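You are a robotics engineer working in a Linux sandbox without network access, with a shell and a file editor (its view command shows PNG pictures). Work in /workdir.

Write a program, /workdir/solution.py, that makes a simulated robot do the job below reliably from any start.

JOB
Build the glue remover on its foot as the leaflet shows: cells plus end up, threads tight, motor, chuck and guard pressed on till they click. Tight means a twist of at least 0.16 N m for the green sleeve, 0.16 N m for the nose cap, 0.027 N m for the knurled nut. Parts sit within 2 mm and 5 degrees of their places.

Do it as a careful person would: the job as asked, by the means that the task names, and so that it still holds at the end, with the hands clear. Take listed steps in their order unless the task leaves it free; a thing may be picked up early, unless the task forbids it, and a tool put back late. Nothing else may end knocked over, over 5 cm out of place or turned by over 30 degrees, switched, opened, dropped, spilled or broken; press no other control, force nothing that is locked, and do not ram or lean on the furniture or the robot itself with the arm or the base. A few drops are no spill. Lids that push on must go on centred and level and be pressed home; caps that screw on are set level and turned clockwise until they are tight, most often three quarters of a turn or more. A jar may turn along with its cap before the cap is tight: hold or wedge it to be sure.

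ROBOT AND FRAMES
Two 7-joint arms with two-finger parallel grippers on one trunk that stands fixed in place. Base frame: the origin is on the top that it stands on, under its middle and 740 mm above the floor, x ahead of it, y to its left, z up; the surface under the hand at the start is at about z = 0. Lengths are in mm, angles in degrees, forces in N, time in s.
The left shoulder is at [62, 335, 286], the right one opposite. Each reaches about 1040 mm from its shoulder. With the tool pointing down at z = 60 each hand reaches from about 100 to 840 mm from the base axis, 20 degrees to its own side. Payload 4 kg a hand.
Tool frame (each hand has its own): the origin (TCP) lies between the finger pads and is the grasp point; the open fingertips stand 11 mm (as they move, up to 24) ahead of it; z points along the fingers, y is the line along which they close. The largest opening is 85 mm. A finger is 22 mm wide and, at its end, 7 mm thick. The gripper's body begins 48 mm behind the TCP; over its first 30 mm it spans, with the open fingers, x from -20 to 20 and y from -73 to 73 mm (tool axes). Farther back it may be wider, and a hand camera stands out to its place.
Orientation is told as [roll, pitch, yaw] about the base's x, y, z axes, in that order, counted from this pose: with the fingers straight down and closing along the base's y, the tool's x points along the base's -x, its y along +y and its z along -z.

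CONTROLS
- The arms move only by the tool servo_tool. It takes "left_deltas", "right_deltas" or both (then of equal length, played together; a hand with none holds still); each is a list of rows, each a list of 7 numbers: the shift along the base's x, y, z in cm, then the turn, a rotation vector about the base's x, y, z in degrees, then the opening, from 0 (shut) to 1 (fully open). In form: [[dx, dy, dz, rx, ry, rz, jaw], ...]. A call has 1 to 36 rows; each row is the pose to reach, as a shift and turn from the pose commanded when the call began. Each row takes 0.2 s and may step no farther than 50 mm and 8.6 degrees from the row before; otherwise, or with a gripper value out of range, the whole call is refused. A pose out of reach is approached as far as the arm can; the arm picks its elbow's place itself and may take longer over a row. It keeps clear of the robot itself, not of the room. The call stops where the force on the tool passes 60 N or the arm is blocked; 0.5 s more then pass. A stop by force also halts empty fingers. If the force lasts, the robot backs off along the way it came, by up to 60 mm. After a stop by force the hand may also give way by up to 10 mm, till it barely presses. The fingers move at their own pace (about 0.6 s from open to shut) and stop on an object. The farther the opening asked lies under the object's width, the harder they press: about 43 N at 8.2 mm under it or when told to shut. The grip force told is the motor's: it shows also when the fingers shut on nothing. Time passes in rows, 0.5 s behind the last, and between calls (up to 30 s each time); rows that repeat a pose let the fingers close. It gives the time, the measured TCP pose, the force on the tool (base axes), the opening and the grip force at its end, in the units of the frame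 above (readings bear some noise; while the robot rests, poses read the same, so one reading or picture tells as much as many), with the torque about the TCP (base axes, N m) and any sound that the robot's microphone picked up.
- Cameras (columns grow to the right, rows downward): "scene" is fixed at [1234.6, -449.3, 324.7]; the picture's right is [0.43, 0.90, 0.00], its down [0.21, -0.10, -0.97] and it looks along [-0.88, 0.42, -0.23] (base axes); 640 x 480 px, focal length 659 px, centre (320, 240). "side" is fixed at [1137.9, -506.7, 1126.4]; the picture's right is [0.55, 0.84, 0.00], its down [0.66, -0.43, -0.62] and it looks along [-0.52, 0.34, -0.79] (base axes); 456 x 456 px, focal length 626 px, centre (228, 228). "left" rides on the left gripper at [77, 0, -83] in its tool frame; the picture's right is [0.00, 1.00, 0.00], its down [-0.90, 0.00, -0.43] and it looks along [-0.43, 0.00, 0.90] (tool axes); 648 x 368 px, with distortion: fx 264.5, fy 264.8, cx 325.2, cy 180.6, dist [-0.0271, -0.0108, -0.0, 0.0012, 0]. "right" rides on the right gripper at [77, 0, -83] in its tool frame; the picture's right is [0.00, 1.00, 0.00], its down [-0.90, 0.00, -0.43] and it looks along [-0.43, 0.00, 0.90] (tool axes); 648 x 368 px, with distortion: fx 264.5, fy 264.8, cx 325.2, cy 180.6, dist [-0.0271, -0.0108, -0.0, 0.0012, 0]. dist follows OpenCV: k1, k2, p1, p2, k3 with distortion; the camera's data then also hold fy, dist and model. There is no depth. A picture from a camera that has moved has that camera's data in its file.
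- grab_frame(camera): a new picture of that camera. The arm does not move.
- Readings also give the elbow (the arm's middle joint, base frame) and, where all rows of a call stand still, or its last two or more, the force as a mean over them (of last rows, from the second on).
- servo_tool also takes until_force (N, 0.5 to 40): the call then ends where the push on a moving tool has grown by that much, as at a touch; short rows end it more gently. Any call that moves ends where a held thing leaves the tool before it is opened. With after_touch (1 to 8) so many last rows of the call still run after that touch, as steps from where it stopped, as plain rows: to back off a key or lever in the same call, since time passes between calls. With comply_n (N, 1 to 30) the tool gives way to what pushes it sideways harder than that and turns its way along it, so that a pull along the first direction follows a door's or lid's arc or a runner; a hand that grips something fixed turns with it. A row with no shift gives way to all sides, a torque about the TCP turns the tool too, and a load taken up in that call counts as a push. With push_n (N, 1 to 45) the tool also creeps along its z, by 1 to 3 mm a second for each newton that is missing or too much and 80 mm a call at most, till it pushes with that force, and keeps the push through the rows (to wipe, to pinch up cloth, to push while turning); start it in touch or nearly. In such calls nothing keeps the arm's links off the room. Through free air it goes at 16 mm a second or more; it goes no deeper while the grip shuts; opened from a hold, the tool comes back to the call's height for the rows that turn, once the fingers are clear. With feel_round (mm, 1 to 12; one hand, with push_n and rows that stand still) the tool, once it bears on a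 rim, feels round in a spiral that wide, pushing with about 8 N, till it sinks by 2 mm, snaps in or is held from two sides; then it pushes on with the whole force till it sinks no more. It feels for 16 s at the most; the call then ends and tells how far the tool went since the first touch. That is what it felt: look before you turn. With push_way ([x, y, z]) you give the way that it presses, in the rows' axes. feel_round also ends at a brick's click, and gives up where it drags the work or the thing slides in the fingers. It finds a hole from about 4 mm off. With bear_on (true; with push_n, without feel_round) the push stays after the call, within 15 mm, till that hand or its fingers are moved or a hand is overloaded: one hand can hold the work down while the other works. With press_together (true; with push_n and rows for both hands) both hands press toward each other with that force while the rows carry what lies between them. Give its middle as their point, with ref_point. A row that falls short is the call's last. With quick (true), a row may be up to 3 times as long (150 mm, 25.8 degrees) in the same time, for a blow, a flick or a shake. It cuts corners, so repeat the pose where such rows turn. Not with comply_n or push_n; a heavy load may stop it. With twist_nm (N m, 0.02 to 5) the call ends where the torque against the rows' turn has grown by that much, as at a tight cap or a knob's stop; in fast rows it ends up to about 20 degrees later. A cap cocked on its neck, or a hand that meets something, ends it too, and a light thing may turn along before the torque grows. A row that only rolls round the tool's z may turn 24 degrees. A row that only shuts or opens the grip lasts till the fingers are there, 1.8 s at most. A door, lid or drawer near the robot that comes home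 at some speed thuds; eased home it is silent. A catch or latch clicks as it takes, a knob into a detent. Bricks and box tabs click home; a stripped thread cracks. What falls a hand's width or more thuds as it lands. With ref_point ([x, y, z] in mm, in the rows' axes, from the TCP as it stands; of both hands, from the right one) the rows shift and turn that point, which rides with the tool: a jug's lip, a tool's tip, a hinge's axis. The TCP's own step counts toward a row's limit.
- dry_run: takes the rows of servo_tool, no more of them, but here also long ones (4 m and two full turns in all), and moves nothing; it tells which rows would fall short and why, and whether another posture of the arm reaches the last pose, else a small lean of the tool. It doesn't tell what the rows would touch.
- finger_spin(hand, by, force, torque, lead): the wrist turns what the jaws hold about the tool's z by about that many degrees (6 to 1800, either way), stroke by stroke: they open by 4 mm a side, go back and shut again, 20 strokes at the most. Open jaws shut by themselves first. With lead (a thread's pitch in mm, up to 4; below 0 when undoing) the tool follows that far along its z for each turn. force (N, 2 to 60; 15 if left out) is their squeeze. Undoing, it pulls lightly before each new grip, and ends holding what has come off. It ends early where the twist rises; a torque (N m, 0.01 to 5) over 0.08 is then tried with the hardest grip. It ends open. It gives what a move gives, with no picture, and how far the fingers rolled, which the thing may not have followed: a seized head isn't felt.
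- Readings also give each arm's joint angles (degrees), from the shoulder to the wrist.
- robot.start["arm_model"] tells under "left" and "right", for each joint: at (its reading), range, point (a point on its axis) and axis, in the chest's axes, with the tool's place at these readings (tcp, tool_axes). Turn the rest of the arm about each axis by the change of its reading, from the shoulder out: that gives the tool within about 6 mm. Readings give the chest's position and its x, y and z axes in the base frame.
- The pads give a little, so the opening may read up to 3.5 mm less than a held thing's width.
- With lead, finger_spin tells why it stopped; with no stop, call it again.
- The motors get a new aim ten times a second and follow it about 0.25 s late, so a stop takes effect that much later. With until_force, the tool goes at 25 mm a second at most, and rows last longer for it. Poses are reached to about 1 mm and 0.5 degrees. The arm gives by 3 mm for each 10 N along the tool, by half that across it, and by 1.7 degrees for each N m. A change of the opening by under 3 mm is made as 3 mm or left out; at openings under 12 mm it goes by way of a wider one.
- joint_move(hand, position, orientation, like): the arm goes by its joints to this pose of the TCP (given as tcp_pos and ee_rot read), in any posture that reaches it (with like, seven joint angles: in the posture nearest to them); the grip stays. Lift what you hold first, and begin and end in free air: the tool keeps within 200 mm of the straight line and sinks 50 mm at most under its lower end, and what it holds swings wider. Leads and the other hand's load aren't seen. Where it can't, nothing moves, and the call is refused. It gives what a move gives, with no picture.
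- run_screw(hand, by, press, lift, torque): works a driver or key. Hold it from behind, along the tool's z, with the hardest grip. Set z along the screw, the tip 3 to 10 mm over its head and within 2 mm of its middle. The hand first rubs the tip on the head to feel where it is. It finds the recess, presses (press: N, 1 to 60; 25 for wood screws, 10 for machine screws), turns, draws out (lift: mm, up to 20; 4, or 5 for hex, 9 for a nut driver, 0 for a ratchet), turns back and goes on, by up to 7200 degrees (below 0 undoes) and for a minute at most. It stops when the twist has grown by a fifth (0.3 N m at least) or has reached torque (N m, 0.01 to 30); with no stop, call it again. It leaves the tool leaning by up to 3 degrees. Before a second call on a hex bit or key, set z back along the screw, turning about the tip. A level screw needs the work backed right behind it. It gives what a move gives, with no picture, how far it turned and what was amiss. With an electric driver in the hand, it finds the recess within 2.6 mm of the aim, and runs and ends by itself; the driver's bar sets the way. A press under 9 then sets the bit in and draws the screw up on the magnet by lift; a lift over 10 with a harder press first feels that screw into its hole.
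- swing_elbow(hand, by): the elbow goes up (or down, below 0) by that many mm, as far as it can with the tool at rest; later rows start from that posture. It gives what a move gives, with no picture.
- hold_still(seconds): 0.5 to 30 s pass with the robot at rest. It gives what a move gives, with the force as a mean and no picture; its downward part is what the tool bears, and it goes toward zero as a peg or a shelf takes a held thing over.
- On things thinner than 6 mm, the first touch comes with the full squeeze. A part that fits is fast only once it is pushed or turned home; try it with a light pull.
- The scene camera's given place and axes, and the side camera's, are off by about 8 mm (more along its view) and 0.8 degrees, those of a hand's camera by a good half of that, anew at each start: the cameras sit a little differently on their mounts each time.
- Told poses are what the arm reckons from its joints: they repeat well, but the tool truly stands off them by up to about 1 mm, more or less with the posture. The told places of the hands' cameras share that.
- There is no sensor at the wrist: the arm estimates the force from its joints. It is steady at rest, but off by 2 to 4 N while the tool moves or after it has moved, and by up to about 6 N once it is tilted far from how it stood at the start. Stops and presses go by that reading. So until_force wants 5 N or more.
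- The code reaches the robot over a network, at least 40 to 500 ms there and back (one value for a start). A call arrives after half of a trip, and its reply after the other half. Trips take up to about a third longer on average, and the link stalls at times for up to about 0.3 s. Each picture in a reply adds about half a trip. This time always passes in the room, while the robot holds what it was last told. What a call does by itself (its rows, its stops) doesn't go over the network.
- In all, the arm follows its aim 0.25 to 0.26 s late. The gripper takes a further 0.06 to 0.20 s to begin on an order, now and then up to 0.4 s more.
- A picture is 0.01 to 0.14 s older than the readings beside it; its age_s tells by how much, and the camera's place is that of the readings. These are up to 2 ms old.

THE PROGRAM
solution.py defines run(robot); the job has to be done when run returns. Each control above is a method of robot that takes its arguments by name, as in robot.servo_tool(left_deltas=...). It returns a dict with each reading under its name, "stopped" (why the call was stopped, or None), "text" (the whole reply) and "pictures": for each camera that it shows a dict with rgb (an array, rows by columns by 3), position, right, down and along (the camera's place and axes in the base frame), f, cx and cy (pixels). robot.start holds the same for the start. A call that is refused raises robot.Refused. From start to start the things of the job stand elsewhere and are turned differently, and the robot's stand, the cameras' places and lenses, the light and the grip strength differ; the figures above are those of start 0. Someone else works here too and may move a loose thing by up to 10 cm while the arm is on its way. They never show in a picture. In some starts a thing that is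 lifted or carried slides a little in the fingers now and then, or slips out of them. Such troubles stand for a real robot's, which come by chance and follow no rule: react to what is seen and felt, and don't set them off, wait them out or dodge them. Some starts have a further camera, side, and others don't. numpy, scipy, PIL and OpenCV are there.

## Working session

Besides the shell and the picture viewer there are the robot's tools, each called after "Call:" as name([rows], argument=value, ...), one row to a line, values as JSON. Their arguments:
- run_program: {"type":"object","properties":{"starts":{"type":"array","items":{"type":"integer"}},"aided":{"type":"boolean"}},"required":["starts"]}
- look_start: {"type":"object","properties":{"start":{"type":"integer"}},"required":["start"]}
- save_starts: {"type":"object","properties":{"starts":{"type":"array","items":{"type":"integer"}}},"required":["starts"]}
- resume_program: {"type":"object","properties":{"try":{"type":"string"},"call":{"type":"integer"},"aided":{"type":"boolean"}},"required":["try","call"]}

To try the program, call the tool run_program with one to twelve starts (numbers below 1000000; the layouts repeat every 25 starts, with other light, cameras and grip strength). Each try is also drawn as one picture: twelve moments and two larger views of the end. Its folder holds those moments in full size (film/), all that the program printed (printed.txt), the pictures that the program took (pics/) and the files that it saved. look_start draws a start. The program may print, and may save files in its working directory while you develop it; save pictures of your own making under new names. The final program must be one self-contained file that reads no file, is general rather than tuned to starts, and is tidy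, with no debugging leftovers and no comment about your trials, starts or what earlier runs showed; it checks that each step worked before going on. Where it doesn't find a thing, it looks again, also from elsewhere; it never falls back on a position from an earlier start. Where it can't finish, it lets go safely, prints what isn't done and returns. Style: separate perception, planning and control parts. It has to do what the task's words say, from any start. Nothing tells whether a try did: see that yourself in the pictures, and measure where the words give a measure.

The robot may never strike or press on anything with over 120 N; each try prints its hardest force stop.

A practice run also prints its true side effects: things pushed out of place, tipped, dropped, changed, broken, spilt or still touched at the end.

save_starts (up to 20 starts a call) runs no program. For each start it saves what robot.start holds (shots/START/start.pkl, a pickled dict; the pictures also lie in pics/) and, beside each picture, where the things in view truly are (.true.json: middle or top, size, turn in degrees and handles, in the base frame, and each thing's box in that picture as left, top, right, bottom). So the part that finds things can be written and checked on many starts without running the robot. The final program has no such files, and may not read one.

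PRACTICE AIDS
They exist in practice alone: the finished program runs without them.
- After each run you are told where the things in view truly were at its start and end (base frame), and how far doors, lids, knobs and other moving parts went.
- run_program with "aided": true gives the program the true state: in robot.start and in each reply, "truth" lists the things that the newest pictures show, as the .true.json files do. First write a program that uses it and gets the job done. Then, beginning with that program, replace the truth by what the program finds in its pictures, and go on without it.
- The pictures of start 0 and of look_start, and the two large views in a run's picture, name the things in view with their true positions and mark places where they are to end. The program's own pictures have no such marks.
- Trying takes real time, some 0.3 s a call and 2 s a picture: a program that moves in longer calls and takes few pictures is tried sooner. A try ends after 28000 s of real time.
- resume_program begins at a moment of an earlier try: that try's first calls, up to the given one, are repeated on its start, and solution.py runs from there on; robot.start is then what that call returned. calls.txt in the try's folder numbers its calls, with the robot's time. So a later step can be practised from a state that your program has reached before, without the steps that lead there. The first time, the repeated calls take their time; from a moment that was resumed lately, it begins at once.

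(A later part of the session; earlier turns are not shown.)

```bash
cd /workdir; cat src/70_control.py src/80_looking.py
```

```text
# ======================================================================================
# Control: one arm with its hand and camera
# ======================================================================================

class Setback(Exception):
    """A step didn't work; it may be tried again."""


class NoWay(Setback):
    """An arm can't get to where it is wanted."""


class Lost(Setback):
    """A part is nowhere to be seen."""


class Arm:
    OPEN = 85.0

    def __init__(self, robot, side):
        self.robot, self.side = robot, side
        self.chain, self.snapped = Chain(robot.start, side), False
        self._read(robot.start)
        self.aim, self.opening = self.pose, min(self.width, self.OPEN)
        first = View(robot.start["pictures"][side])
        self.told_camera, self.mat = self.pose.inv() @ first.told, first.mat
        self.mount, self.foot, self.failed_checks = Pose(), None, 0

    def _read(self, reply):
        def reading(name):
            return np.array(reply[self.side + "_" + name], float)

        self.reply = reply
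        self.pose = Pose(reading("tcp_pos"),
                         Rotation.from_euler("xyz", reading("ee_rot"), degrees=True).as_matrix() @ TOOL_DOWN)
        self.q, self.force, self.width = reading("joint angles"), reading("wrist_force"), float(reading("grip_width"))
        self.snapped |= any(sound in str(reply.get("heard")) for sound in ("snap", "click"))

    @property
    def camera(self):
        """The camera's pose in the tool frame."""
        return self.told_camera @ self.mount

    def said(self, word):
        return word in self.reply["text"]

    def view_of(self, picture):
        view = View(picture, self.mount, width=self.width, mat=self.mat)
        view.tool = view.told @ self.told_camera.inv()
        return view

    def look(self):
        return self.view_of(self.robot.grab_frame(camera=self.side)["pictures"][self.side])

    def play(self, poses, opening=None, **options):
        """Send these poses as rows. Returns why the arm stopped early, or None."""
        self.opening = self.opening if opening is None else float(np.clip(opening, 0, self.OPEN))
        for first in range(0, len(poses), 36):
            batch = poses[first:first + 36]
            rows = [[*map(float, (pose.p - self.aim.p) / 10), *map(float, rotvec(pose.R @ self.aim.R.T)),
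                     self.opening / self.OPEN] for pose in batch]
            self._read(self.robot.servo_tool(**{self.side + "_deltas": rows}, **options))
            stopped = self.reply["stopped"] or ("out of reach" if self.said("out of reach") else None)
            if self.said("lies on the row's line"):
                way = [self.aim, *batch]
                self.aim = min((a.toward(b, share) for a, b in zip(way, batch) for share in np.linspace(0, 1, 11)),
                               key=lambda pose: sum(pose.gap(self.pose)))
            else:
                self.aim = self.pose if stopped or "push_n" in options else batch[-1]
            if stopped:
                return stopped
        return None

    def move(self, *goals, step=30.0, turn_step=6.0, rest=0, opening=None, **options):
        """Go through the goals in straight lines, then rest for some rows."""
        poses, last = [], self.aim
        for goal in goals:
            distance, angle = last.gap(goal)
            count = int(max(1, np.ceil(distance / step), np.ceil(angle / turn_step)))
            poses += [last.toward(goal, (k + 1) / count) for k in range(count)]
            last = goal
        return self.play(poses + [last] * rest, opening, **options)

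    def grip(self, opening):
        self.play([self.aim] * 3, opening)
        return self.width

    def sink(self, depth, step, force):
        """Go straight down, in rows of this length, until the tool touches. Tells whether it did."""
        return self.move(self.aim.shifted(-Z * depth), step=step, until_force=force) is not None

    def align(self, point, target):
        """Correct the aim until a point in the tool frame stands over the target."""
        for _ in range(3):
            miss = (target - self.pose(point)) * [1, 1, 0]
            if norm(miss) < 0.35:
                break
            self.play([self.aim.shifted(0.8 * miss)] * 2)

    def push(self, force, poses=None, **options):
        """Press straight down with a force, while going through these poses."""
        self.play(poses or [self.aim] * 6, push_n=float(np.clip(force, 2, 45)), push_way=[0, 0, -1], **options)

    def spin(self, by, thread):
        """Turn what is between the fingers. Gives how far they rolled and whether it is tight."""
        self._read(self.robot.finger_spin(hand=self.side, by=by, force=thread.squeeze, torque=thread.torque,
                                          lead=float(np.copysign(thread.pitch, by))))
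        self.aim, self.opening = self.pose, min(self.width, self.OPEN)
        return float(self.reply.get("fingers rolled", 0.0)), "torque asked" in str(self.reply["stopped"])

    def joint_move(self, q):
        pose = self.chain.pose(q)
        self._read(self.robot.joint_move(hand=self.side, position=pose.p.tolist(),
                                         orientation=angles_of(pose.R @ TOOL_DOWN), like=q.tolist()))
        self.aim = self.pose if self.reply["stopped"] else pose
        if self.reply["stopped"]:
            raise Setback("the %s arm was stopped on its way: %s" % (self.side, self.reply["stopped"]))

    def follow(self, route):
        """Go through postures, in joint moves short enough for the tool to stay near their chord."""
        route = list(route)
        while route:
            p = self.chain.forward(np.linspace(self.q, route[0], 13))[0]
            bows = norm(p - np.linspace(p[0], p[-1], 13)).max() > 110 or p[:, 2].min() < p[[0, -1], 2].min() - 25
            try:
                if not bows:
                    self.joint_move(route[0])
                    route.pop(0)
                    continue
            except self.robot.Refused as refusal:
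                if np.abs(route[0] - self.q).max() < 8:
                    raise Setback("a joint move of the %s arm was refused: %s" % (self.side, refusal))
            route.insert(0, (self.q + route[0]) / 2)
# ======================================================================================
# Control: both arms, getting about and looking
# ======================================================================================

class Crew:
    """The two arms. One works at a time, while the other is parked."""

    SURVEY = [(-280, -130), (0, -130), (280, -130), (280, 110), (0, 110), (-280, 110)]
    OUTSKIRTS = [(x, y) for x in (-520, -330, -110, 110, 330, 520) for y in (-260, -30, 200)]

    def __init__(self, robot):
        self.arms = {side: Arm(robot, side) for side in ("left", "right")}
        views = [self.arms[name].view_of(picture) if name in self.arms else View(picture)
                 for name, picture in robot.start["pictures"].items()]
        self.scene = Scene(*self._spot_foot(views), [arm.chain.shoulder for arm in self.arms.values()])
        self.parking = {arm: parking_posture(arm.chain, self.scene.walls()) for arm in self.arms.values()}
        self.arm = self.main = max(self.arms.values(), key=self._elbow_room)

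    def _spot_foot(self, views):
        """Search these views for the foot, and more from above if need be. Gives all views and its pose."""
        grid, more = plan_grid(Pose(), (100, -450), (900, 450)), self._look_round()
        fits = [search_foot(view, grid) for view in views]
        while max(score for score, _ in fits) < 0.48 and (view := next(more, None)):
            views.append(view)
            fits.append(search_foot(view, grid))
        score, foot = max(fits, key=lambda fit: fit[0])
        if score < 0.35:
            raise Setback("the foot is not in sight")
        return views, foot

    def _look_round(self):
        """Pictures to all sides from the raised hands."""
        for arm in self.arms.values():
            arm.move(arm.aim.shifted(Z * max(420 - arm.aim.p[2], 0)))
            for roll in np.sign(arm.q[6]) * np.array([135, 45, -45, -135]):
                arm.joint_move(np.r_[arm.q[:6], roll])
                yield arm.look()

    def _elbow_room(self, arm):
        normal, offset = self.scene.walls()[0]
        shoulder = arm.chain.shoulder
        return min(offset - normal @ shoulder, 400) - abs(norm((self.scene.foot.p - shoulder)[:2]) - 470)

    def other(self, arm):
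        return self.arms["left" if arm.side == "right" else "right"]

    # ---- getting about

    def obstacles(self, arm, but=None, parked=True):
        other = self.other(arm)
        points = [pose(shape.bounds) for shape, pose in self.scene.things(but)]
        if not self.scene.loose and self.scene.block is None:
            points.append(plan_grid(self.scene.foot, (-400, -300), (400, 300))[::8, ::8].reshape(-1, 3) + Z * 50)
        return Obstacles(arm.chain, self.scene.walls(), balls_of(other.chain, self.parking[other] if parked else other.q),
                         np.vstack(points))

    def workers(self, but=None):
        """Both arms as the planner needs them; a change of arms costs extra."""
        return [Worker(arm.side, self.obstacles(arm, but), arm.q,
                       1.5 * (arm is not self.main) + 0.5 * (arm is not self.arm) + 3.0 * arm.failed_checks)
                for arm in (self.main, self.other(self.main))]

    def rise(self, load=None):
        """Lift the hand straight up until it is clear of the things."""
        arm, obstacles = self.arm, self.obstacles(self.arm)
        for _ in range(6):
            if obstacles.arm_gap(arm.q, load=load)[0] >= min(5.0, obstacles.arm_gap(arm.q, with_hand=False)[0]):
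                break
            arm.move(arm.aim.shifted(Z * 35), step=12)

    def go(self, postures, load=None):
        """Move to the first of these postures that there is a way to."""
        self.rise(load)
        obstacles = self.obstacles(self.arm, parked=False)
        for q in postures[:5]:
            route = obstacles.route(self.arm.q, q, load)
            if route is not None:
                return self.arm.follow(route)
        raise NoWay("the %s arm finds no way there" % self.arm.side)

    def park(self, arm):
        if np.abs(arm.q - self.parking[arm])[:6].max() > 8:
            working, self.arm = self.arm, arm
            self.go([np.r_[self.parking[arm][:6], arm.q[6].clip(-120, 120)]])
            self.arm = working

    def use(self, side=None):
        """Make this, or the main arm, the working arm, and give it."""
        arm = self.arms[side] if side else self.main
        self.park(self.other(arm))
        self.arm = arm
        if arm.foot is None and not self.calibrate(arm):
            arm.failed_checks, self.main = arm.failed_checks + 1, self.other(arm)
            if self.main.foot is not None:
                self.use()
            raise Setback("the %s camera could not be checked against the foot" % arm.side)
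        self.scene.rebase(arm.foot)
        return arm

    # ---- looking

    def view_options(self, arm, target, distance, slant, earlier=(), but=None, along=None):
        """Ranked postures for a clear view of the target, unlike the earlier ones. A part that lies
        along a line is best seen end on, but a slender one from the side."""
        options = []
        for stretch in (1.0, 1.25, 1.6):
            poses, directions = viewpoints(arm.camera, target, distance * stretch)
            costs = np.abs(np.degrees(np.arccos(-directions[:, 2].clip(-1, 1))) - slant) / 30 + 3 * (stretch - 1)
            for view in earlier:
                before = unit(target - view.camera.p)
                costs += 3 * np.maximum(0, 1 - norm(directions - before) / 0.75)
                if but is not None and but.slender and along is None:
                    costs += 2.5 * np.abs(unit(directions[:, :2]) @ unit(before[:2]))
            if along is not None:
                aligned = np.abs(directions @ along)
                costs += 2.5 * aligned if but.slender else 2 * np.maximum(0, 0.5 - aligned)
            sight = target - directions[:, None] * np.linspace(12, distance, 30)[:, None]
            for shape, pose in self.scene.things(but):
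                costs += 4 * shape.contains(pose.local(sight)).any(1)
            options += rated_postures(self.obstacles(arm), arm.q, poses, costs)
            if options and min(cost for cost, _ in options) < 2.5:
                break
        return sorted(options, key=lambda option: option[0])

    def observe(self, *aim, **details):
        """A picture as view_options describes it, by the working arm if that can get a good one."""
        options = self.view_options(self.arm, *aim, **details)
        if self.arm.foot is not None and (not options or options[0][0] > 4):
            other = self.other(self.arm)
            others = self.view_options(other, *aim, **details)
            extra = (0.5 if other is self.main else 2.5) + 3.0 * other.failed_checks
            if others and (not options or others[0][0] + extra < options[0][0]):
                self.use(other.side)
                options = self.view_options(self.arm, *aim, **details)
        if self.arm.opening < 60:
            self.rise()
            self.arm.grip(Arm.OPEN)
        self.go([q for _, q in options])
        return self.arm.look()

    def calibrate(self, arm):
        """Learn how the camera sits on the hand and where the foot is, from the foot's screws. Tells whether it worked."""
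        scene, views, sightings = self.scene, [], []
        for count, (distance, slant) in enumerate([(300, 0), (185, 25), (185, 25), (185, 25), (185, 42), (185, 25)] * 2):
            view = self.observe(scene.foot(Z * 32), distance, slant, views[1:][-2:])
            views.append(view)
            if count == 0:
                arm.mat = view.mat = mat_tint(view.rgb)
            tower = scene.tower()[1:]
            score, seen = fit_foot_freely(view, scene.foot, tower)
            if score < 0.4:
                continue
            sightings += [(view, index, pixel) for index, pixel in screw_pixels(view, seen, tower)]
            if len(sightings) >= 3:
                arm.mount, foot, miss = solve_mount(sightings, scene.foot)
                view.camera = view.told @ arm.mount
                if self.other(arm).foot is None:
                    scene.foot = foot
                if count >= 5 and len(sightings) >= 18 and miss < 0.6:
                    arm.foot, arm.failed_checks = foot, 0
                    return True
        return False

    def overviews(self, places, distance, slant):
        """Pictures of these places on the table, as far as the arms can get them."""
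        view = None
        for place in places:
            try:
                again = view is not None and norm((view.at_height(view.centre, 0) - place)[:2]) < 60
                view = self.observe(place * [1, 1, 0], distance, 25 if again else slant, [view] if again else [])
                yield place, view
            except Setback as setback:
                print("No picture of one place:", setback)

    def survey(self):
        """Look over the whole table."""
        scene = self.scene
        views = [view for _, view in self.overviews([scene.foot([x, y, 0]) for x, y in self.SURVEY], 330, 0)]
        score, leaflet = search_leaflet(views, scene.foot)
        if score > 0.7:
            scene.leaflet = leaflet
        ratings = scene.update(views, plan_grid(scene.foot, (-500, -340), (500, 330)))
        for part, score in ratings.items():
            if score < 0.3 or part not in scene.loose or part.stand and not scene.on_stand(part, scene.loose[part], scene.block):
                scene.loose.pop(part, None)
                self.find(part)

    def examine(self, part):
        """Look closely at a loose part, until its pose is sure. Tells whether it was there."""
        scene, views = self.scene, []
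        if part not in scene.loose:
            return False
        for _ in range(7):
            believed = scene.loose[part]
            target, along = believed(part.shape.middle), believed.axis if lies(believed) else None
            slant = 42 if along is not None or len(views) > 1 else 0 if part.keyed and not views else 25
            try:
                views.append(self.observe(target, 165, slant, views, part, along))
            except NoWay:
                scene.rule_out(part, believed)
                return False
            if len(views) < 2:
                continue
            scene.follow_block(views, scene.grid_round(target, 230))
            believed = scene.loose[part]
            scene.forget(part)
            if not scene.on_tower(part, believed):
                scene.search(part, views, scene.grid_round(target, 70), believed, scene.SURE)
            score, pose, lead = scene.identify(part, views, scene.loose.pop(part, believed))
            if score > (scene.LIKELY if len(views) < 4 else scene.SURE - 0.05):
                scene.loose[part] = pose
                askew = part.leans(pose) or scene.on_tower(part, pose)
                if score > scene.SURE and lead > 0.06 and len(views) >= 2 + askew or len(views) >= 4:
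                    scene.update(views, scene.grid_round(target, 150))
                    scene.loose[part] = pose
                    scene.sharpen_round(part, views)
                    return True
            else:
                scene.rule_out(part, believed)
                if scene.search(part, views[-1:], scene.grid_round(target, 150)) < scene.SURE:
                    break
                views = views[-1:]
        scene.forget(part)
        return False

    def find(self, part):
        """Find a loose part and take its exact pose; search the table if it isn't where it was."""
        scene = self.scene
        last = scene.loose[part].p if part in scene.loose else scene.last_seen.get(part, scene.foot([0, -200, 0]))
        if part not in scene.loose and part not in scene.last_seen and part.stand and scene.block is not None:
            scene.loose[part] = scene.block @ Pose(part.stand)
        if self.examine(part) or self._spot(part, [last, last], 300, 0, 0.12):
            return
        if norm((last - scene.foot.p)[:2]) < 120:
            scene.loose[part] = scene.seat(part, part.heights.lodged + 6)
            if self.examine(part):
                return
        for places, distance, slant in ((self.SURVEY, 300, 0), (self.OUTSKIRTS, 230, 25)):
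            places = sorted((scene.foot([x, y, 0]) for x, y in places), key=lambda p: norm(p - last))
            if self._spot(part, places, distance, slant, scene.LIKELY):
                return
        scene.ruled_out.clear()
        raise Lost("the %s is nowhere to be seen" % part.name)

    def _spot(self, part, places, distance, slant, least):
        """Search pictures of these places for a part, and examine what looks like it. Tells whether it was found."""
        scene = self.scene
        for place, view in self.overviews(places, distance, slant):
            grid = scene.grid_round(place, distance)
            scene.update([view], grid)
            for _ in range(2):
                if (part in scene.loose or scene.search(part, [view], grid, least=least) > least) and self.examine(part):
                    return True
        return False

    def inspect(self, part):
        """Measure a part on the tower from two sides, and forget it if it isn't there."""
        scene, views, heights = self.scene, [], part.heights
        for _ in range(4):
            target = scene.built[part](Z * max(part.height - 15, part.height / 2))
            view = self.observe(target, 150 + part.shape.reach, 42, views, part)
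            view.camera = view.camera.shifted(-scene.misplacement(view, part, [(part.shape, scene.built[part])]))
            views.append(view)
            if len(views) >= 2:
                highest = heights.caught if len(views) == 2 else heights.entry
                score, pose = scene.measure(part, views, np.arange(heights.seat, highest + 3, 2.5))
                if score > (0.1 if part.slender else 0.25):
                    upside_down = part.shape is CELL and plus_end_lead(views, pose, scene.tower(part)) < -0.2
                    scene.built[part] = part.reversed(pose) if upside_down else pose
                    return True
        scene.forget(part)
        return False
```

```bash
cd /workdir; cat src/85_handling.py
```

```text
# ======================================================================================
# Control: taking, placing and fastening parts
# ======================================================================================

class Fitter:
    """Handles one part at a time with the crew's working arm."""

    def __init__(self, crew):
        self.crew, self.scene = crew, crew.scene
        self.part = self.held = self.carry = self.origin = None
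        self.clicked, self.turned = set(), dict.fromkeys(PARTS, 0.0)
        self.misses, self.slid = 0, np.zeros(3)

    @property
    def arm(self):
        return self.crew.arm

    @property
    def load(self):
        return np.r_[self.held(self.part.shape.middle), self.part.shape.reach]

    @property
    def leeway(self):
        """The room that the hand is to have at a part. It varies with the misses, so that they aren't repeated."""
        return 0.6 + 1.5 * (self.misses % 3)

    def _grips(self, width):
        return max(width - 4.0, 1.0) < self.arm.width < width + 2.0

    def _approach(self, tool):
        """Move down to a pose in free air."""
        stopped = self.arm.move(tool, step=5, until_force=9)
        if stopped and norm(self.arm.pose.p - tool.p) > 3:
            raise Setback("the hand was stopped on its way down: %s" % stopped)

    def take(self, part, carry):
        """Pick a part up as planned, and learn how it sits in the fingers."""
        arm, scene = self.crew.use(carry.side), self.scene
        self.crew.go([carry.above])
        arm.grip(carry.opening[0])
        pose = scene.loose[part]
        others = scene.near(pose.p, part)
        self.misses += 1
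        self._approach((pose @ carry.grasp).shifted(Z * 22))
        view, wobble = arm.look(), 1.0 * (part.stand is not None)
        freedom = [0.15 if part.slender else 1.0, 1.2, 0.2, wobble, 0, 1.0 * lies(pose)]
        pose = refine([view], part.shape, pose, freedom, level_axes(view.tool), others)
        if rating([view], part.shape, pose, others) < (0.05 if part.slender else 0.17):
            raise Setback("the %s is no longer where it was" % part.name)
        tool = pose @ carry.grasp
        if carry.opening[0] < carry.width + 10:
            arm.move(tool.shifted(Z * 18))
            arm.align(np.zeros(3), tool.p)
            tool = arm.aim.shifted(Z * (tool.p - arm.pose.p)[2])
        if carry.by_touch:
            arm.move(tool.shifted(Z * 4), step=3, until_force=7)
            if not arm.sink(13, 0.8, 5) or arm.pose.p[2] > tool.p[2] + 3.5:
                raise Setback("the fingertips didn't come to rest beside the %s" % part.name)
            pose = pose.shifted(Z * (arm.pose.p[2] - fingertip(arm.width) + fingertip(carry.width) - tool.p[2]))
        elif arm.move(tool, step=3, until_force=7):
            if arm.pose.p[2] > tool.p[2] + 2.0:
                raise Setback("the fingers met something above the %s" % part.name)
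            arm.move(arm.aim.shifted(Z * 0.7))
        width = arm.grip(0)
        if not self._grips(carry.width):
            arm.grip(carry.opening[0])
            if width < 1.0 and self.misses % 3 == 0:
                scene.rule_out(part, pose)
            raise Setback("the fingers shut to %.1f mm on the %s" % (width, part.name))
        self.part, self.carry, self.origin, self.misses = part, carry, pose, 0
        self.held = fit_gripped(arm.look(), part, pose, others)
        scene.forget(part)
        scene.ruled_out.clear()
        arm.move(arm.aim.shifted(Z * 8), step=2)
        arm.move(arm.aim.shifted(Z * (arm.chain.pose(carry.above).p - arm.aim.p)[2]), step=12)
        self._check_hold()

    def _check_hold(self, view=None):
        """Make sure that the part is still in the fingers, and with a picture, where."""
        if self.arm.said("left the tool"):
            self.arm.grip(0)
        if not self._grips(self.carry.width):
            part, self.part = self.part, None
            self.scene.last_seen[part] = self.arm.pose(self.held(part.shape.middle))
            raise Setback("the %s slipped out of the fingers" % part.name)
        if view is not None:
            self.held = fit_held(view, self.part, self.held)

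    def _let_go(self, opening):
        self.part = None
        self.arm.grip(opening)
        self.arm.move(self.arm.aim.shifted(Z * 30), step=6)

    def set_down(self, pose, over, opening):
        """Put the held part down at a pose, coming from the posture over."""
        arm, part = self.arm, self.part
        self.crew.go([over], self.load)
        self._check_hold(arm.look())
        self._approach((pose @ self.held.inv()).shifted(Z * 5))
        arm.sink(13, 1.0, 5)
        self._check_hold()
        placed = pose.shifted((arm.pose(self.held.p) - pose.p) * [1, 1, 0])
        self._let_go(opening)
        self.scene.loose[part] = placed

    def insert(self):
        """Bring the held part to its seat, feel it in and let go."""
        arm, scene, part, carry, heights = self.arm, self.scene, self.part, self.carry, self.part.heights
        turned = upright((0, 0, 0), carry.goal.yaw - scene.seat(part, 0).yaw)
        top = scene.tower_top()
        self.crew.go([carry.over], self.load)
        arm.snapped = False
        for twist in (0, 0, 6, -6):
            self._check_hold()
            arm.move(scene.seat(part, top + 22) @ turned @ self.held.inv(), step=8, rest=1)
            view = arm.look()
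            self._check_hold(view)
            error = scene.misplacement(view, others=[(part.shape, view.tool @ self.held)])
            seat = (scene.seat(part, heights.lodged) @ turned).shifted(error).turned(turn(Z * twist * part.keyed))
            if self.crew.obstacles(arm).hand_gap([seat.shifted(Z * 2 - error) @ self.held.inv()],
                                                 hand_boxes(carry.width, carry.width)) <= 0:
                raise Setback("the %s has slid too far in the fingers" % part.name)
            self._approach(seat.shifted(Z * (top + 4 - heights.lodged)) @ self.held.inv())
            if self._feel_in(seat):
                self._let_go(carry.opening[1])
                self._listen(part)
                scene.built[part] = scene.seat(part, heights.lodged) @ turned
                return
        raise Setback("the %s doesn't go in" % part.name)

    def _feel_in(self, seat):
        """Lower the held part along its seat's axis, past whatever it catches on. Tells whether it got in."""
        arm, part, heights = self.arm, self.part, self.part.heights

        def height():
            self._check_hold()
            return arm.pose(self.held.p)[2] - seat.p[2] + heights.lodged

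        if height() > heights.entry + 7:
            arm.align(self.held.p, seat.p)
            arm.sink(height() - heights.entry - 3, 4.0, 6)
        arm.align(self.held.p, seat.p)
        rest_force = arm.force[2]
        for _ in range(6):
            arm.sink(height() - heights.seat + 3, 1.0 if height() < heights.seat + 22 else 2.0, 6)
            touched = height()
            arm.push(rest_force + 8)
            if part.keyed and height() > max(heights.caught, touched - 1.5):
                about = arm.pose(self.held.p)
                arm.push(rest_force + 7, [arm.aim.turned(turn(Z * angle), about) for angle in (2, 4, 2, 0, -2, -4, -2, 0, 0)])
            if height() > max(heights.caught, touched - 1.5):
                arm.push(rest_force + 9, feel_round=2.5)
            if heights.seat - 6 < height() < heights.caught:
                return True
            if height() > touched - 1.5 or height() < heights.caught:
                break
        arm.move(arm.aim.shifted(Z * (self.scene.tower_top() + 8 - height())), step=3)
        return False

    def slide_block(self, slide, grips):
        """Take the parts block by its sides and slide it. Tells whether an arm could get at it."""
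        choice = plan_stand([tool for tool, _ in grips], 60, self.crew.workers(), 40)
        if choice is None:
            return False
        side, index, posture = choice
        arm, (tool, opening) = self.crew.use(side), grips[index]
        self.crew.go([posture])
        arm.grip(opening)
        self._approach(tool)
        if abs(arm.grip(0) - 2 * BLOCK.high[1]) < 4:
            arm.move(arm.aim.shifted(slide), step=2, until_force=12)
        moved = (arm.pose.p - tool.p) * [1, 1, 0]
        self.slid = self.slid + moved
        self.scene.move_block(self.scene.block.shifted(moved))
        arm.grip(opening)
        arm.move(arm.aim.shifted(Z * 40), step=8)
        return True

    def recover(self):
        """After a setback: put back what the hand holds, or else put it down where it is, and clear the hand."""
        for put_away in (self._put_back, self._put_down):
            try:
                if self.part is not None:
                    self._check_hold()
                    put_away()
            except Setback as setback:
                print("While putting a part away:", setback)
        self.crew.rise()

    def _put_back(self):
        self.set_down(self.origin, self.carry.above, self.carry.opening[0])

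    def _put_down(self):
        self.arm.sink(400, 5.0, 6)
        self.scene.last_seen[self.part] = self.arm.pose(self.held(self.part.shape.middle))
        self._let_go(self.carry.opening[0])

    def _stand_at(self, poses, opening, elbow_room):
        """Bring the hand down to just over one of these upright poses at the tower. Gives that pose."""
        scene = self.scene
        choice = plan_stand(poses, scene.tower_top() + 55 - poses[0].p[2], self.crew.workers(), elbow_room)
        if choice is None:
            raise Setback("no arm reaches the tower from above")
        side, index, posture = choice
        on_foot = scene.foot.inv() @ poses[index]
        arm = self.crew.use(side)
        self.crew.go([posture])
        arm.grip(opening)
        tool = (scene.foot @ on_foot).shifted(scene.misplacement(arm.look()))
        self._approach(tool.shifted(Z * 5))
        arm.align(np.zeros(3), tool.p)
        return tool

    def _stand_over(self, part, tips, width, opening, elbow_room):
        """Bring the upright hand to a built part, the fingertips at a height on it. Gives the tool's pose there."""
        p = self.scene.built[part](Z * tips) + Z * fingertip(width)
        return self._stand_at([Pose(p, turn(Z * yaw) @ TOOL_DOWN) for yaw in range(0, 360, 30)], opening, elbow_room)

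    def click(self, part):
        """Press on a built part with the fingertips, ever harder, until it snaps in. Gives the last force."""
        height, opening = part.fastening
        tool = self._stand_over(part, height, opening, opening, 40)
        arm, path = self.arm, []
        arm.snapped, rest_force = False, arm.force[2]
        if not arm.sink(12, 1.0, 5) and not arm.snapped:
            raise Setback("the fingertips didn't meet the %s" % part.name)
        while not arm.snapped and arm.force[2] - rest_force < 50 and len(path) < 24:
            path.append(arm.aim)
            if arm.play([arm.aim.shifted((tool.p - arm.pose.p) * [0.7, 0.7, 0] - Z * 2.0)] * 3):
                break
        pressed = arm.force[2] - rest_force
        arm.play(path[::-2] + [tool.shifted(Z * lift) for lift in (4, 15, 30)])
        self._listen(part)
        return pressed

    def _listen(self, part):
        if self.arm.snapped and isinstance(part.fastening, Click):
            self.clicked.add(part)

    def screw(self, part):
        """Run a built part down its thread and tighten it. Tells whether the torque was reached."""
        thread = part.fastening
        tool = self._stand_over(part, thread.tips, 2 * part.radius, 2 * part.radius + 12, 90)
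        arm, stops = self.arm, 0
        arm.sink(arm.pose.p[2] - tool.p[2], 2.0, 8)
        for _ in range(6):
            rolled, tight = arm.spin(540, thread)
            self.turned[part] += rolled
            stops = stops + 1 if tight else 0
            if stops == 2:
                break
        if stops == 2 and thread.play:
            self._straighten_stack(part)
        arm.move(arm.aim.shifted(Z * 30), step=6)
        return stops == 2

    def _straighten_stack(self, part):
        """Turn a tightened part back with the loose stack that went along, which gives way long before the thread."""
        arm, thread = self.arm, part.fastening
        arm.grip(2 * part.radius - 1.5)
        arm.move(arm.aim.turned(turn(Z * thread.play)), turn_step=0.75, rest=2)
        arm.grip(2 * part.radius + 8)

    def unscrew(self, part):
        """Back a part off a thread on which it has jammed, and set it level on the thread's start."""
        thread = part.fastening
        tool = self._stand_over(part, thread.tips, 2 * part.radius, 2 * part.radius + 12, 90)
        arm = self.arm
        arm.sink(arm.pose.p[2] - tool.p[2], 2.0, 8)
        arm.spin(-min(self.turned[part] + 120, 1200), thread._replace(torque=3 * thread.torque))
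        self.turned[part] = 0.0
        arm.grip(0)
        arm.push(arm.force[2] + 6)
        arm.grip(2 * part.radius + 12)
        arm.move(arm.aim.shifted(Z * 30), step=6)

    def square_up(self):
        """Centre the loose stack on the cells between the fingers, from two sides, and press it down."""
        scene, width = self.scene, 2 * NAMED["contact bridge"].radius
        p = scene.foot(Z * (max(51.0, scene.tower_top() - 62) + fingertip(width)))
        for yaws in ((0, 180), (90, 270)):
            tool = self._stand_at([Pose(p, turn(Z * (scene.foot.yaw + yaw)) @ TOOL_DOWN) for yaw in yaws], Arm.OPEN, 40)
            arm = self.arm
            arm.move(tool, step=3, until_force=8)
            for opening in (64, 52, 0):
                arm.grip(opening)
            about = arm.aim.p
            arm.push(arm.force[2] + 7, [arm.aim.turned(turn(Z * angle), about) for angle in (0, 3, 0, -3, 0, 0, 0)])
            arm.grip(width + 14)
            arm.move(arm.aim.shifted(Z * 30), step=6)
```

```bash
cd /workdir; cat src/90_job.py; cat src/60_planning.py
```

```text
# ======================================================================================
# The job
# ======================================================================================

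class Job:
    """Builds the parts in their order, and checks each before going on."""

    SETBACKS_IN_A_ROW, SETBACKS_IN_ALL = 15, 60
    TOWER_ROOM = 92.0
    STACK = PARTS[2:6]

    def __init__(self, robot):
        self.robot, self.done, self.setbacks, self.in_doubt = robot, [], 0, False
        self.crew = Crew(robot)
        self.scene, self.fitter = self.crew.scene, Fitter(self.crew)

    def attempt(self, step):
        """Repeat a step until it passes without a setback."""
        for _ in range(min(self.SETBACKS_IN_A_ROW, self.SETBACKS_IN_ALL - self.setbacks)):
            try:
                return step()
            except (Setback, self.robot.Refused) as setback:
                print("Setback:", setback)
                self.setbacks, self.in_doubt = self.setbacks + 1, True
                self.fitter.recover()
        raise Setback("too many setbacks")

    def work(self):
        self.attempt(self.crew.use)
        self.attempt(self.crew.survey)
        self.attempt(self.clear_round_foot)
        while len(self.done) < len(PARTS):
            self.attempt(self.build_next)

    def build_next(self):
        if self.in_doubt:
            self.review()
        part = PARTS[len(self.done)]
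        if part not in self.scene.built:
            self.place(part)
            if not self.lodged(part):
                raise Setback("the %s doesn't sit right" % part.name)
        if isinstance(part.fastening, Click):
            self.click_home(part)
        elif isinstance(part.fastening, Thread):
            self.screw_tight(part)
        self.done.append(part)

    # ---- moving parts

    def clear_round_foot(self):
        """Move late parts away from the foot, where the growing tower would keep the hand from them."""
        def crowds(part):
            return part in self.scene.loose and not part.stand \
                and norm((self.scene.loose[part](part.shape.middle) - self.scene.foot.p)[:2]) < self.TOWER_ROOM

        for part in PARTS[PARTS.index(NAMED["motor"]):]:
            if crowds(part) and self.crew.examine(part) and crowds(part):
                self.move_aside(part)

    def find(self, part):
        """Find a part. One that is nowhere to be seen may have rolled into the sleeve, which is then tipped out."""
        try:
            self.crew.find(part)
        except Lost:
            sleeve = NAMED["green sleeve"]
            if part.radius < sleeve.radius - 5 and self.crew.examine(sleeve):
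                self.scene.last_seen[part] = self.scene.loose[sleeve](sleeve.shape.middle)
                self.move_aside(sleeve, on_end=True)
            raise

    def move_aside(self, part, on_end=False):
        carry = plan_set_down(self.scene, part, self.crew.workers(part), self.fitter.leeway, on_end)
        if carry is not None:
            self.fitter.take(part, carry)
            self.fitter.set_down(carry.goal, carry.over, carry.opening[1])
        return carry is not None

    def place(self, part):
        """Bring a part to its seat, by way of handier spots if need be."""
        for detours in range(6):
            self.find(part)
            carry, to_seat = plan_toward_seat(self.scene, part, self.crew.workers(part), self.fitter.leeway,
                                              detours == 0 and not part.stand)
            if carry is None:
                self.make_room(part)
                continue
            self.fitter.take(part, carry)
            if to_seat:
                return self.fitter.insert()
            self.fitter.set_down(carry.goal, carry.over, carry.opening[1])
        raise Setback("the %s can't be brought to its seat" % part.name)

    def make_room(self, part):
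        """Move the parts block or the nearest loose neighbour away from a part."""
        plan = self.scene.block and plan_block_slide(self.scene, part, self.crew.workers(part), self.fitter.slid)
        if plan and self.fitter.slide_block(*plan):
            return
        centre = self.scene.loose[part](part.shape.middle)
        gaps = {other: norm(pose(other.shape.points) - centre).min() - part.shape.reach
                for other, pose in self.scene.loose.items() if other is not part and not other.stand}
        for other in sorted(gaps, key=gaps.get):
            if gaps[other] < 40 and self.crew.examine(other) and self.move_aside(other):
                return
        self.fitter.misses += 1
        raise Setback("there is no way to take hold of the %s" % part.name)

    # ---- checking and fastening

    def sits(self, part, height, margin):
        """Look whether a built part is level and centred, and at most a margin over this height."""
        if part not in self.scene.built or not self.crew.inspect(part):
            return False
        pose, seat = self.scene.built[part], self.scene.foot @ Pose([part.offset, 0, height])
        if pose.p[2] > seat.p[2] + margin or norm((pose.p - seat.p)[:2]) > (3.2 if part.slender else 2.4) \
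                or slope_of(pose) > (2.4 if part.radius > 12 else 4.8):
            return False
        self.scene.built[part] = Pose([*pose.p[:2], seat.p[2]], pose.R)
        return True

    def lodged(self, part):
        heights = part.heights
        if part.fastening:
            return self.sits(part, heights.lodged, max(heights.caught + 0.7 - heights.lodged, 2.0))
        return self.sits(part, heights.seat, 1.6 if part.flat else 3.0)

    def fixed(self, part):
        """Whether a part has clicked in or is on its thread, so that it must not be pulled at."""
        return part in self.fitter.clicked or self.fitter.turned[part] > 0

    def click_home(self, part):
        pressed = 0.0 if part in self.fitter.clicked else self.fitter.click(part)
        margin = 2.5 if part in self.fitter.clicked else 1.0 if pressed > 45 else 0.0
        if not self.sits(part, part.heights.seat, margin):
            raise Setback("the %s hasn't clicked home" % part.name)

    def screw_tight(self, part):
        tight = self.fitter.screw(part)
        run_down = self.fitter.turned[part] > 750
        if tight and self.sits(part, part.heights.seat, 2.6 if run_down else 1.3):
            return
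        if tight and not run_down and part in self.scene.built:
            self.fitter.unscrew(part)
        raise Setback("the %s isn't screwed down tight" % part.name)

    def review(self):
        """After a setback: check the tower from the top down, and take off what doesn't sit right."""
        scene, part = self.scene, PARTS[len(self.done)]
        at_tower = part not in scene.loose and norm((scene.last_seen.get(part, np.zeros(3)) - scene.foot.p)[:2]) < 45
        if part in scene.built or at_tower or self.fixed(part):
            if self.verify(part):
                self.in_doubt = False
                return
        elif part in scene.loose and scene.on_tower(part, scene.loose[part]):
            self.take_off(part)
        while self.done and self.exposed(self.done[-1]) and not self.verify(self.done[-1]):
            pass
        self.in_doubt = False

    def exposed(self, part):
        """Whether a part on top of the tower could have been knocked off its seat."""
        return part.fastening is None or part in self.STACK

    def verify(self, part):
        """Whether the topmost part sits right, or can be made to. If not, it is taken off the tower."""
        scene = self.scene
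        for squared in (False, True):
            scene.built.setdefault(part, scene.seat(part, part.heights.lodged))
            if self.lodged(part):
                return True
            if squared or part not in self.STACK or not (part in self.done or part in scene.built):
                break
            scene.built.setdefault(part, scene.seat(part, part.heights.lodged))
            self.fitter.square_up()
        if self.fixed(part):
            raise Setback("the %s is fastened but out of line" % part.name)
        if part in self.done:
            self.done.remove(part)
        if part in scene.built:
            scene.loose[part] = scene.built.pop(part)
        self.take_off(part)
        return False

    def take_off(self, part):
        self.find(part)
        if self.scene.on_tower(part, self.scene.loose[part]) and not self.move_aside(part):
            raise Setback("the %s can't be taken off the tower" % part.name)

    def stand_clear(self):
        self.fitter.recover()
        self.crew.arm.grip(Arm.OPEN)
        self.crew.park(self.crew.arm)


def run(robot):
    job = None
    try:
        job = Job(robot)
        job.work()
    except (Setback, robot.Refused) as setback:
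        print("Giving up:", setback)
    if job is not None:
        try:
            job.stand_clear()
        except (Setback, robot.Refused) as setback:
            print("The arm could not be parked:", setback)
    left = PARTS[len(job.done) if job else 0:]
    print("Not built: " + ", ".join(part.name for part in left) if left else "The glue remover is built.")
# ======================================================================================
# Planning: where to look from
# ======================================================================================

def viewpoints(camera, target, distance):
    """Tool poses that point the camera at the target, and the camera's direction at each."""
    poses, directions = [], []
    for slant, azimuth in itertools.product((0, 25.5, 42, 58), range(0, 360, 30)):
        R = turn(Z * azimuth) @ turn(-Y * slant) @ np.array([Y, X, -Z]).T
        poses.append(Pose(target - R[:, 2] * distance, R) @ camera.inv())
        directions.append(R[:, 2])
    return poses, np.array(directions)


def travel(q, other):
    """A cost for the way between postures."""
    change = np.abs(q - other)
    return change.max(-1) / 400 + change.sum(-1) / 1000


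def rated_postures(obstacles, q_now, poses, costs):
    """Free postures for the poses, as (cost, posture)."""
    index, q = obstacles.chain.postures(poses)
    if not len(index):
        return []
    gap = obstacles.arm_gap(q)
    cost = costs[index] + obstacles.chain.awkwardness(q) + travel(q, q_now) + np.maximum(0, 25 - gap) / 30
    return list(zip(cost[gap > 6], q[gap > 6]))


def parking_posture(chain, walls):
    """A posture high above the arm's own base."""
    options = np.array([[swivel, -12, 0, 66, 0, 108, 90] for swivel in (0, -10, 10, -20, 20)], float)
    gaps = Obstacles(chain, walls, np.zeros((0, 4)), []).arm_gap(options)
    return options[np.minimum(gaps, 45).argmax()]


def balls_of(chain, q):
    return np.vstack([np.c_[chain.balls(q)[0], chain.radii], chain.base])
```

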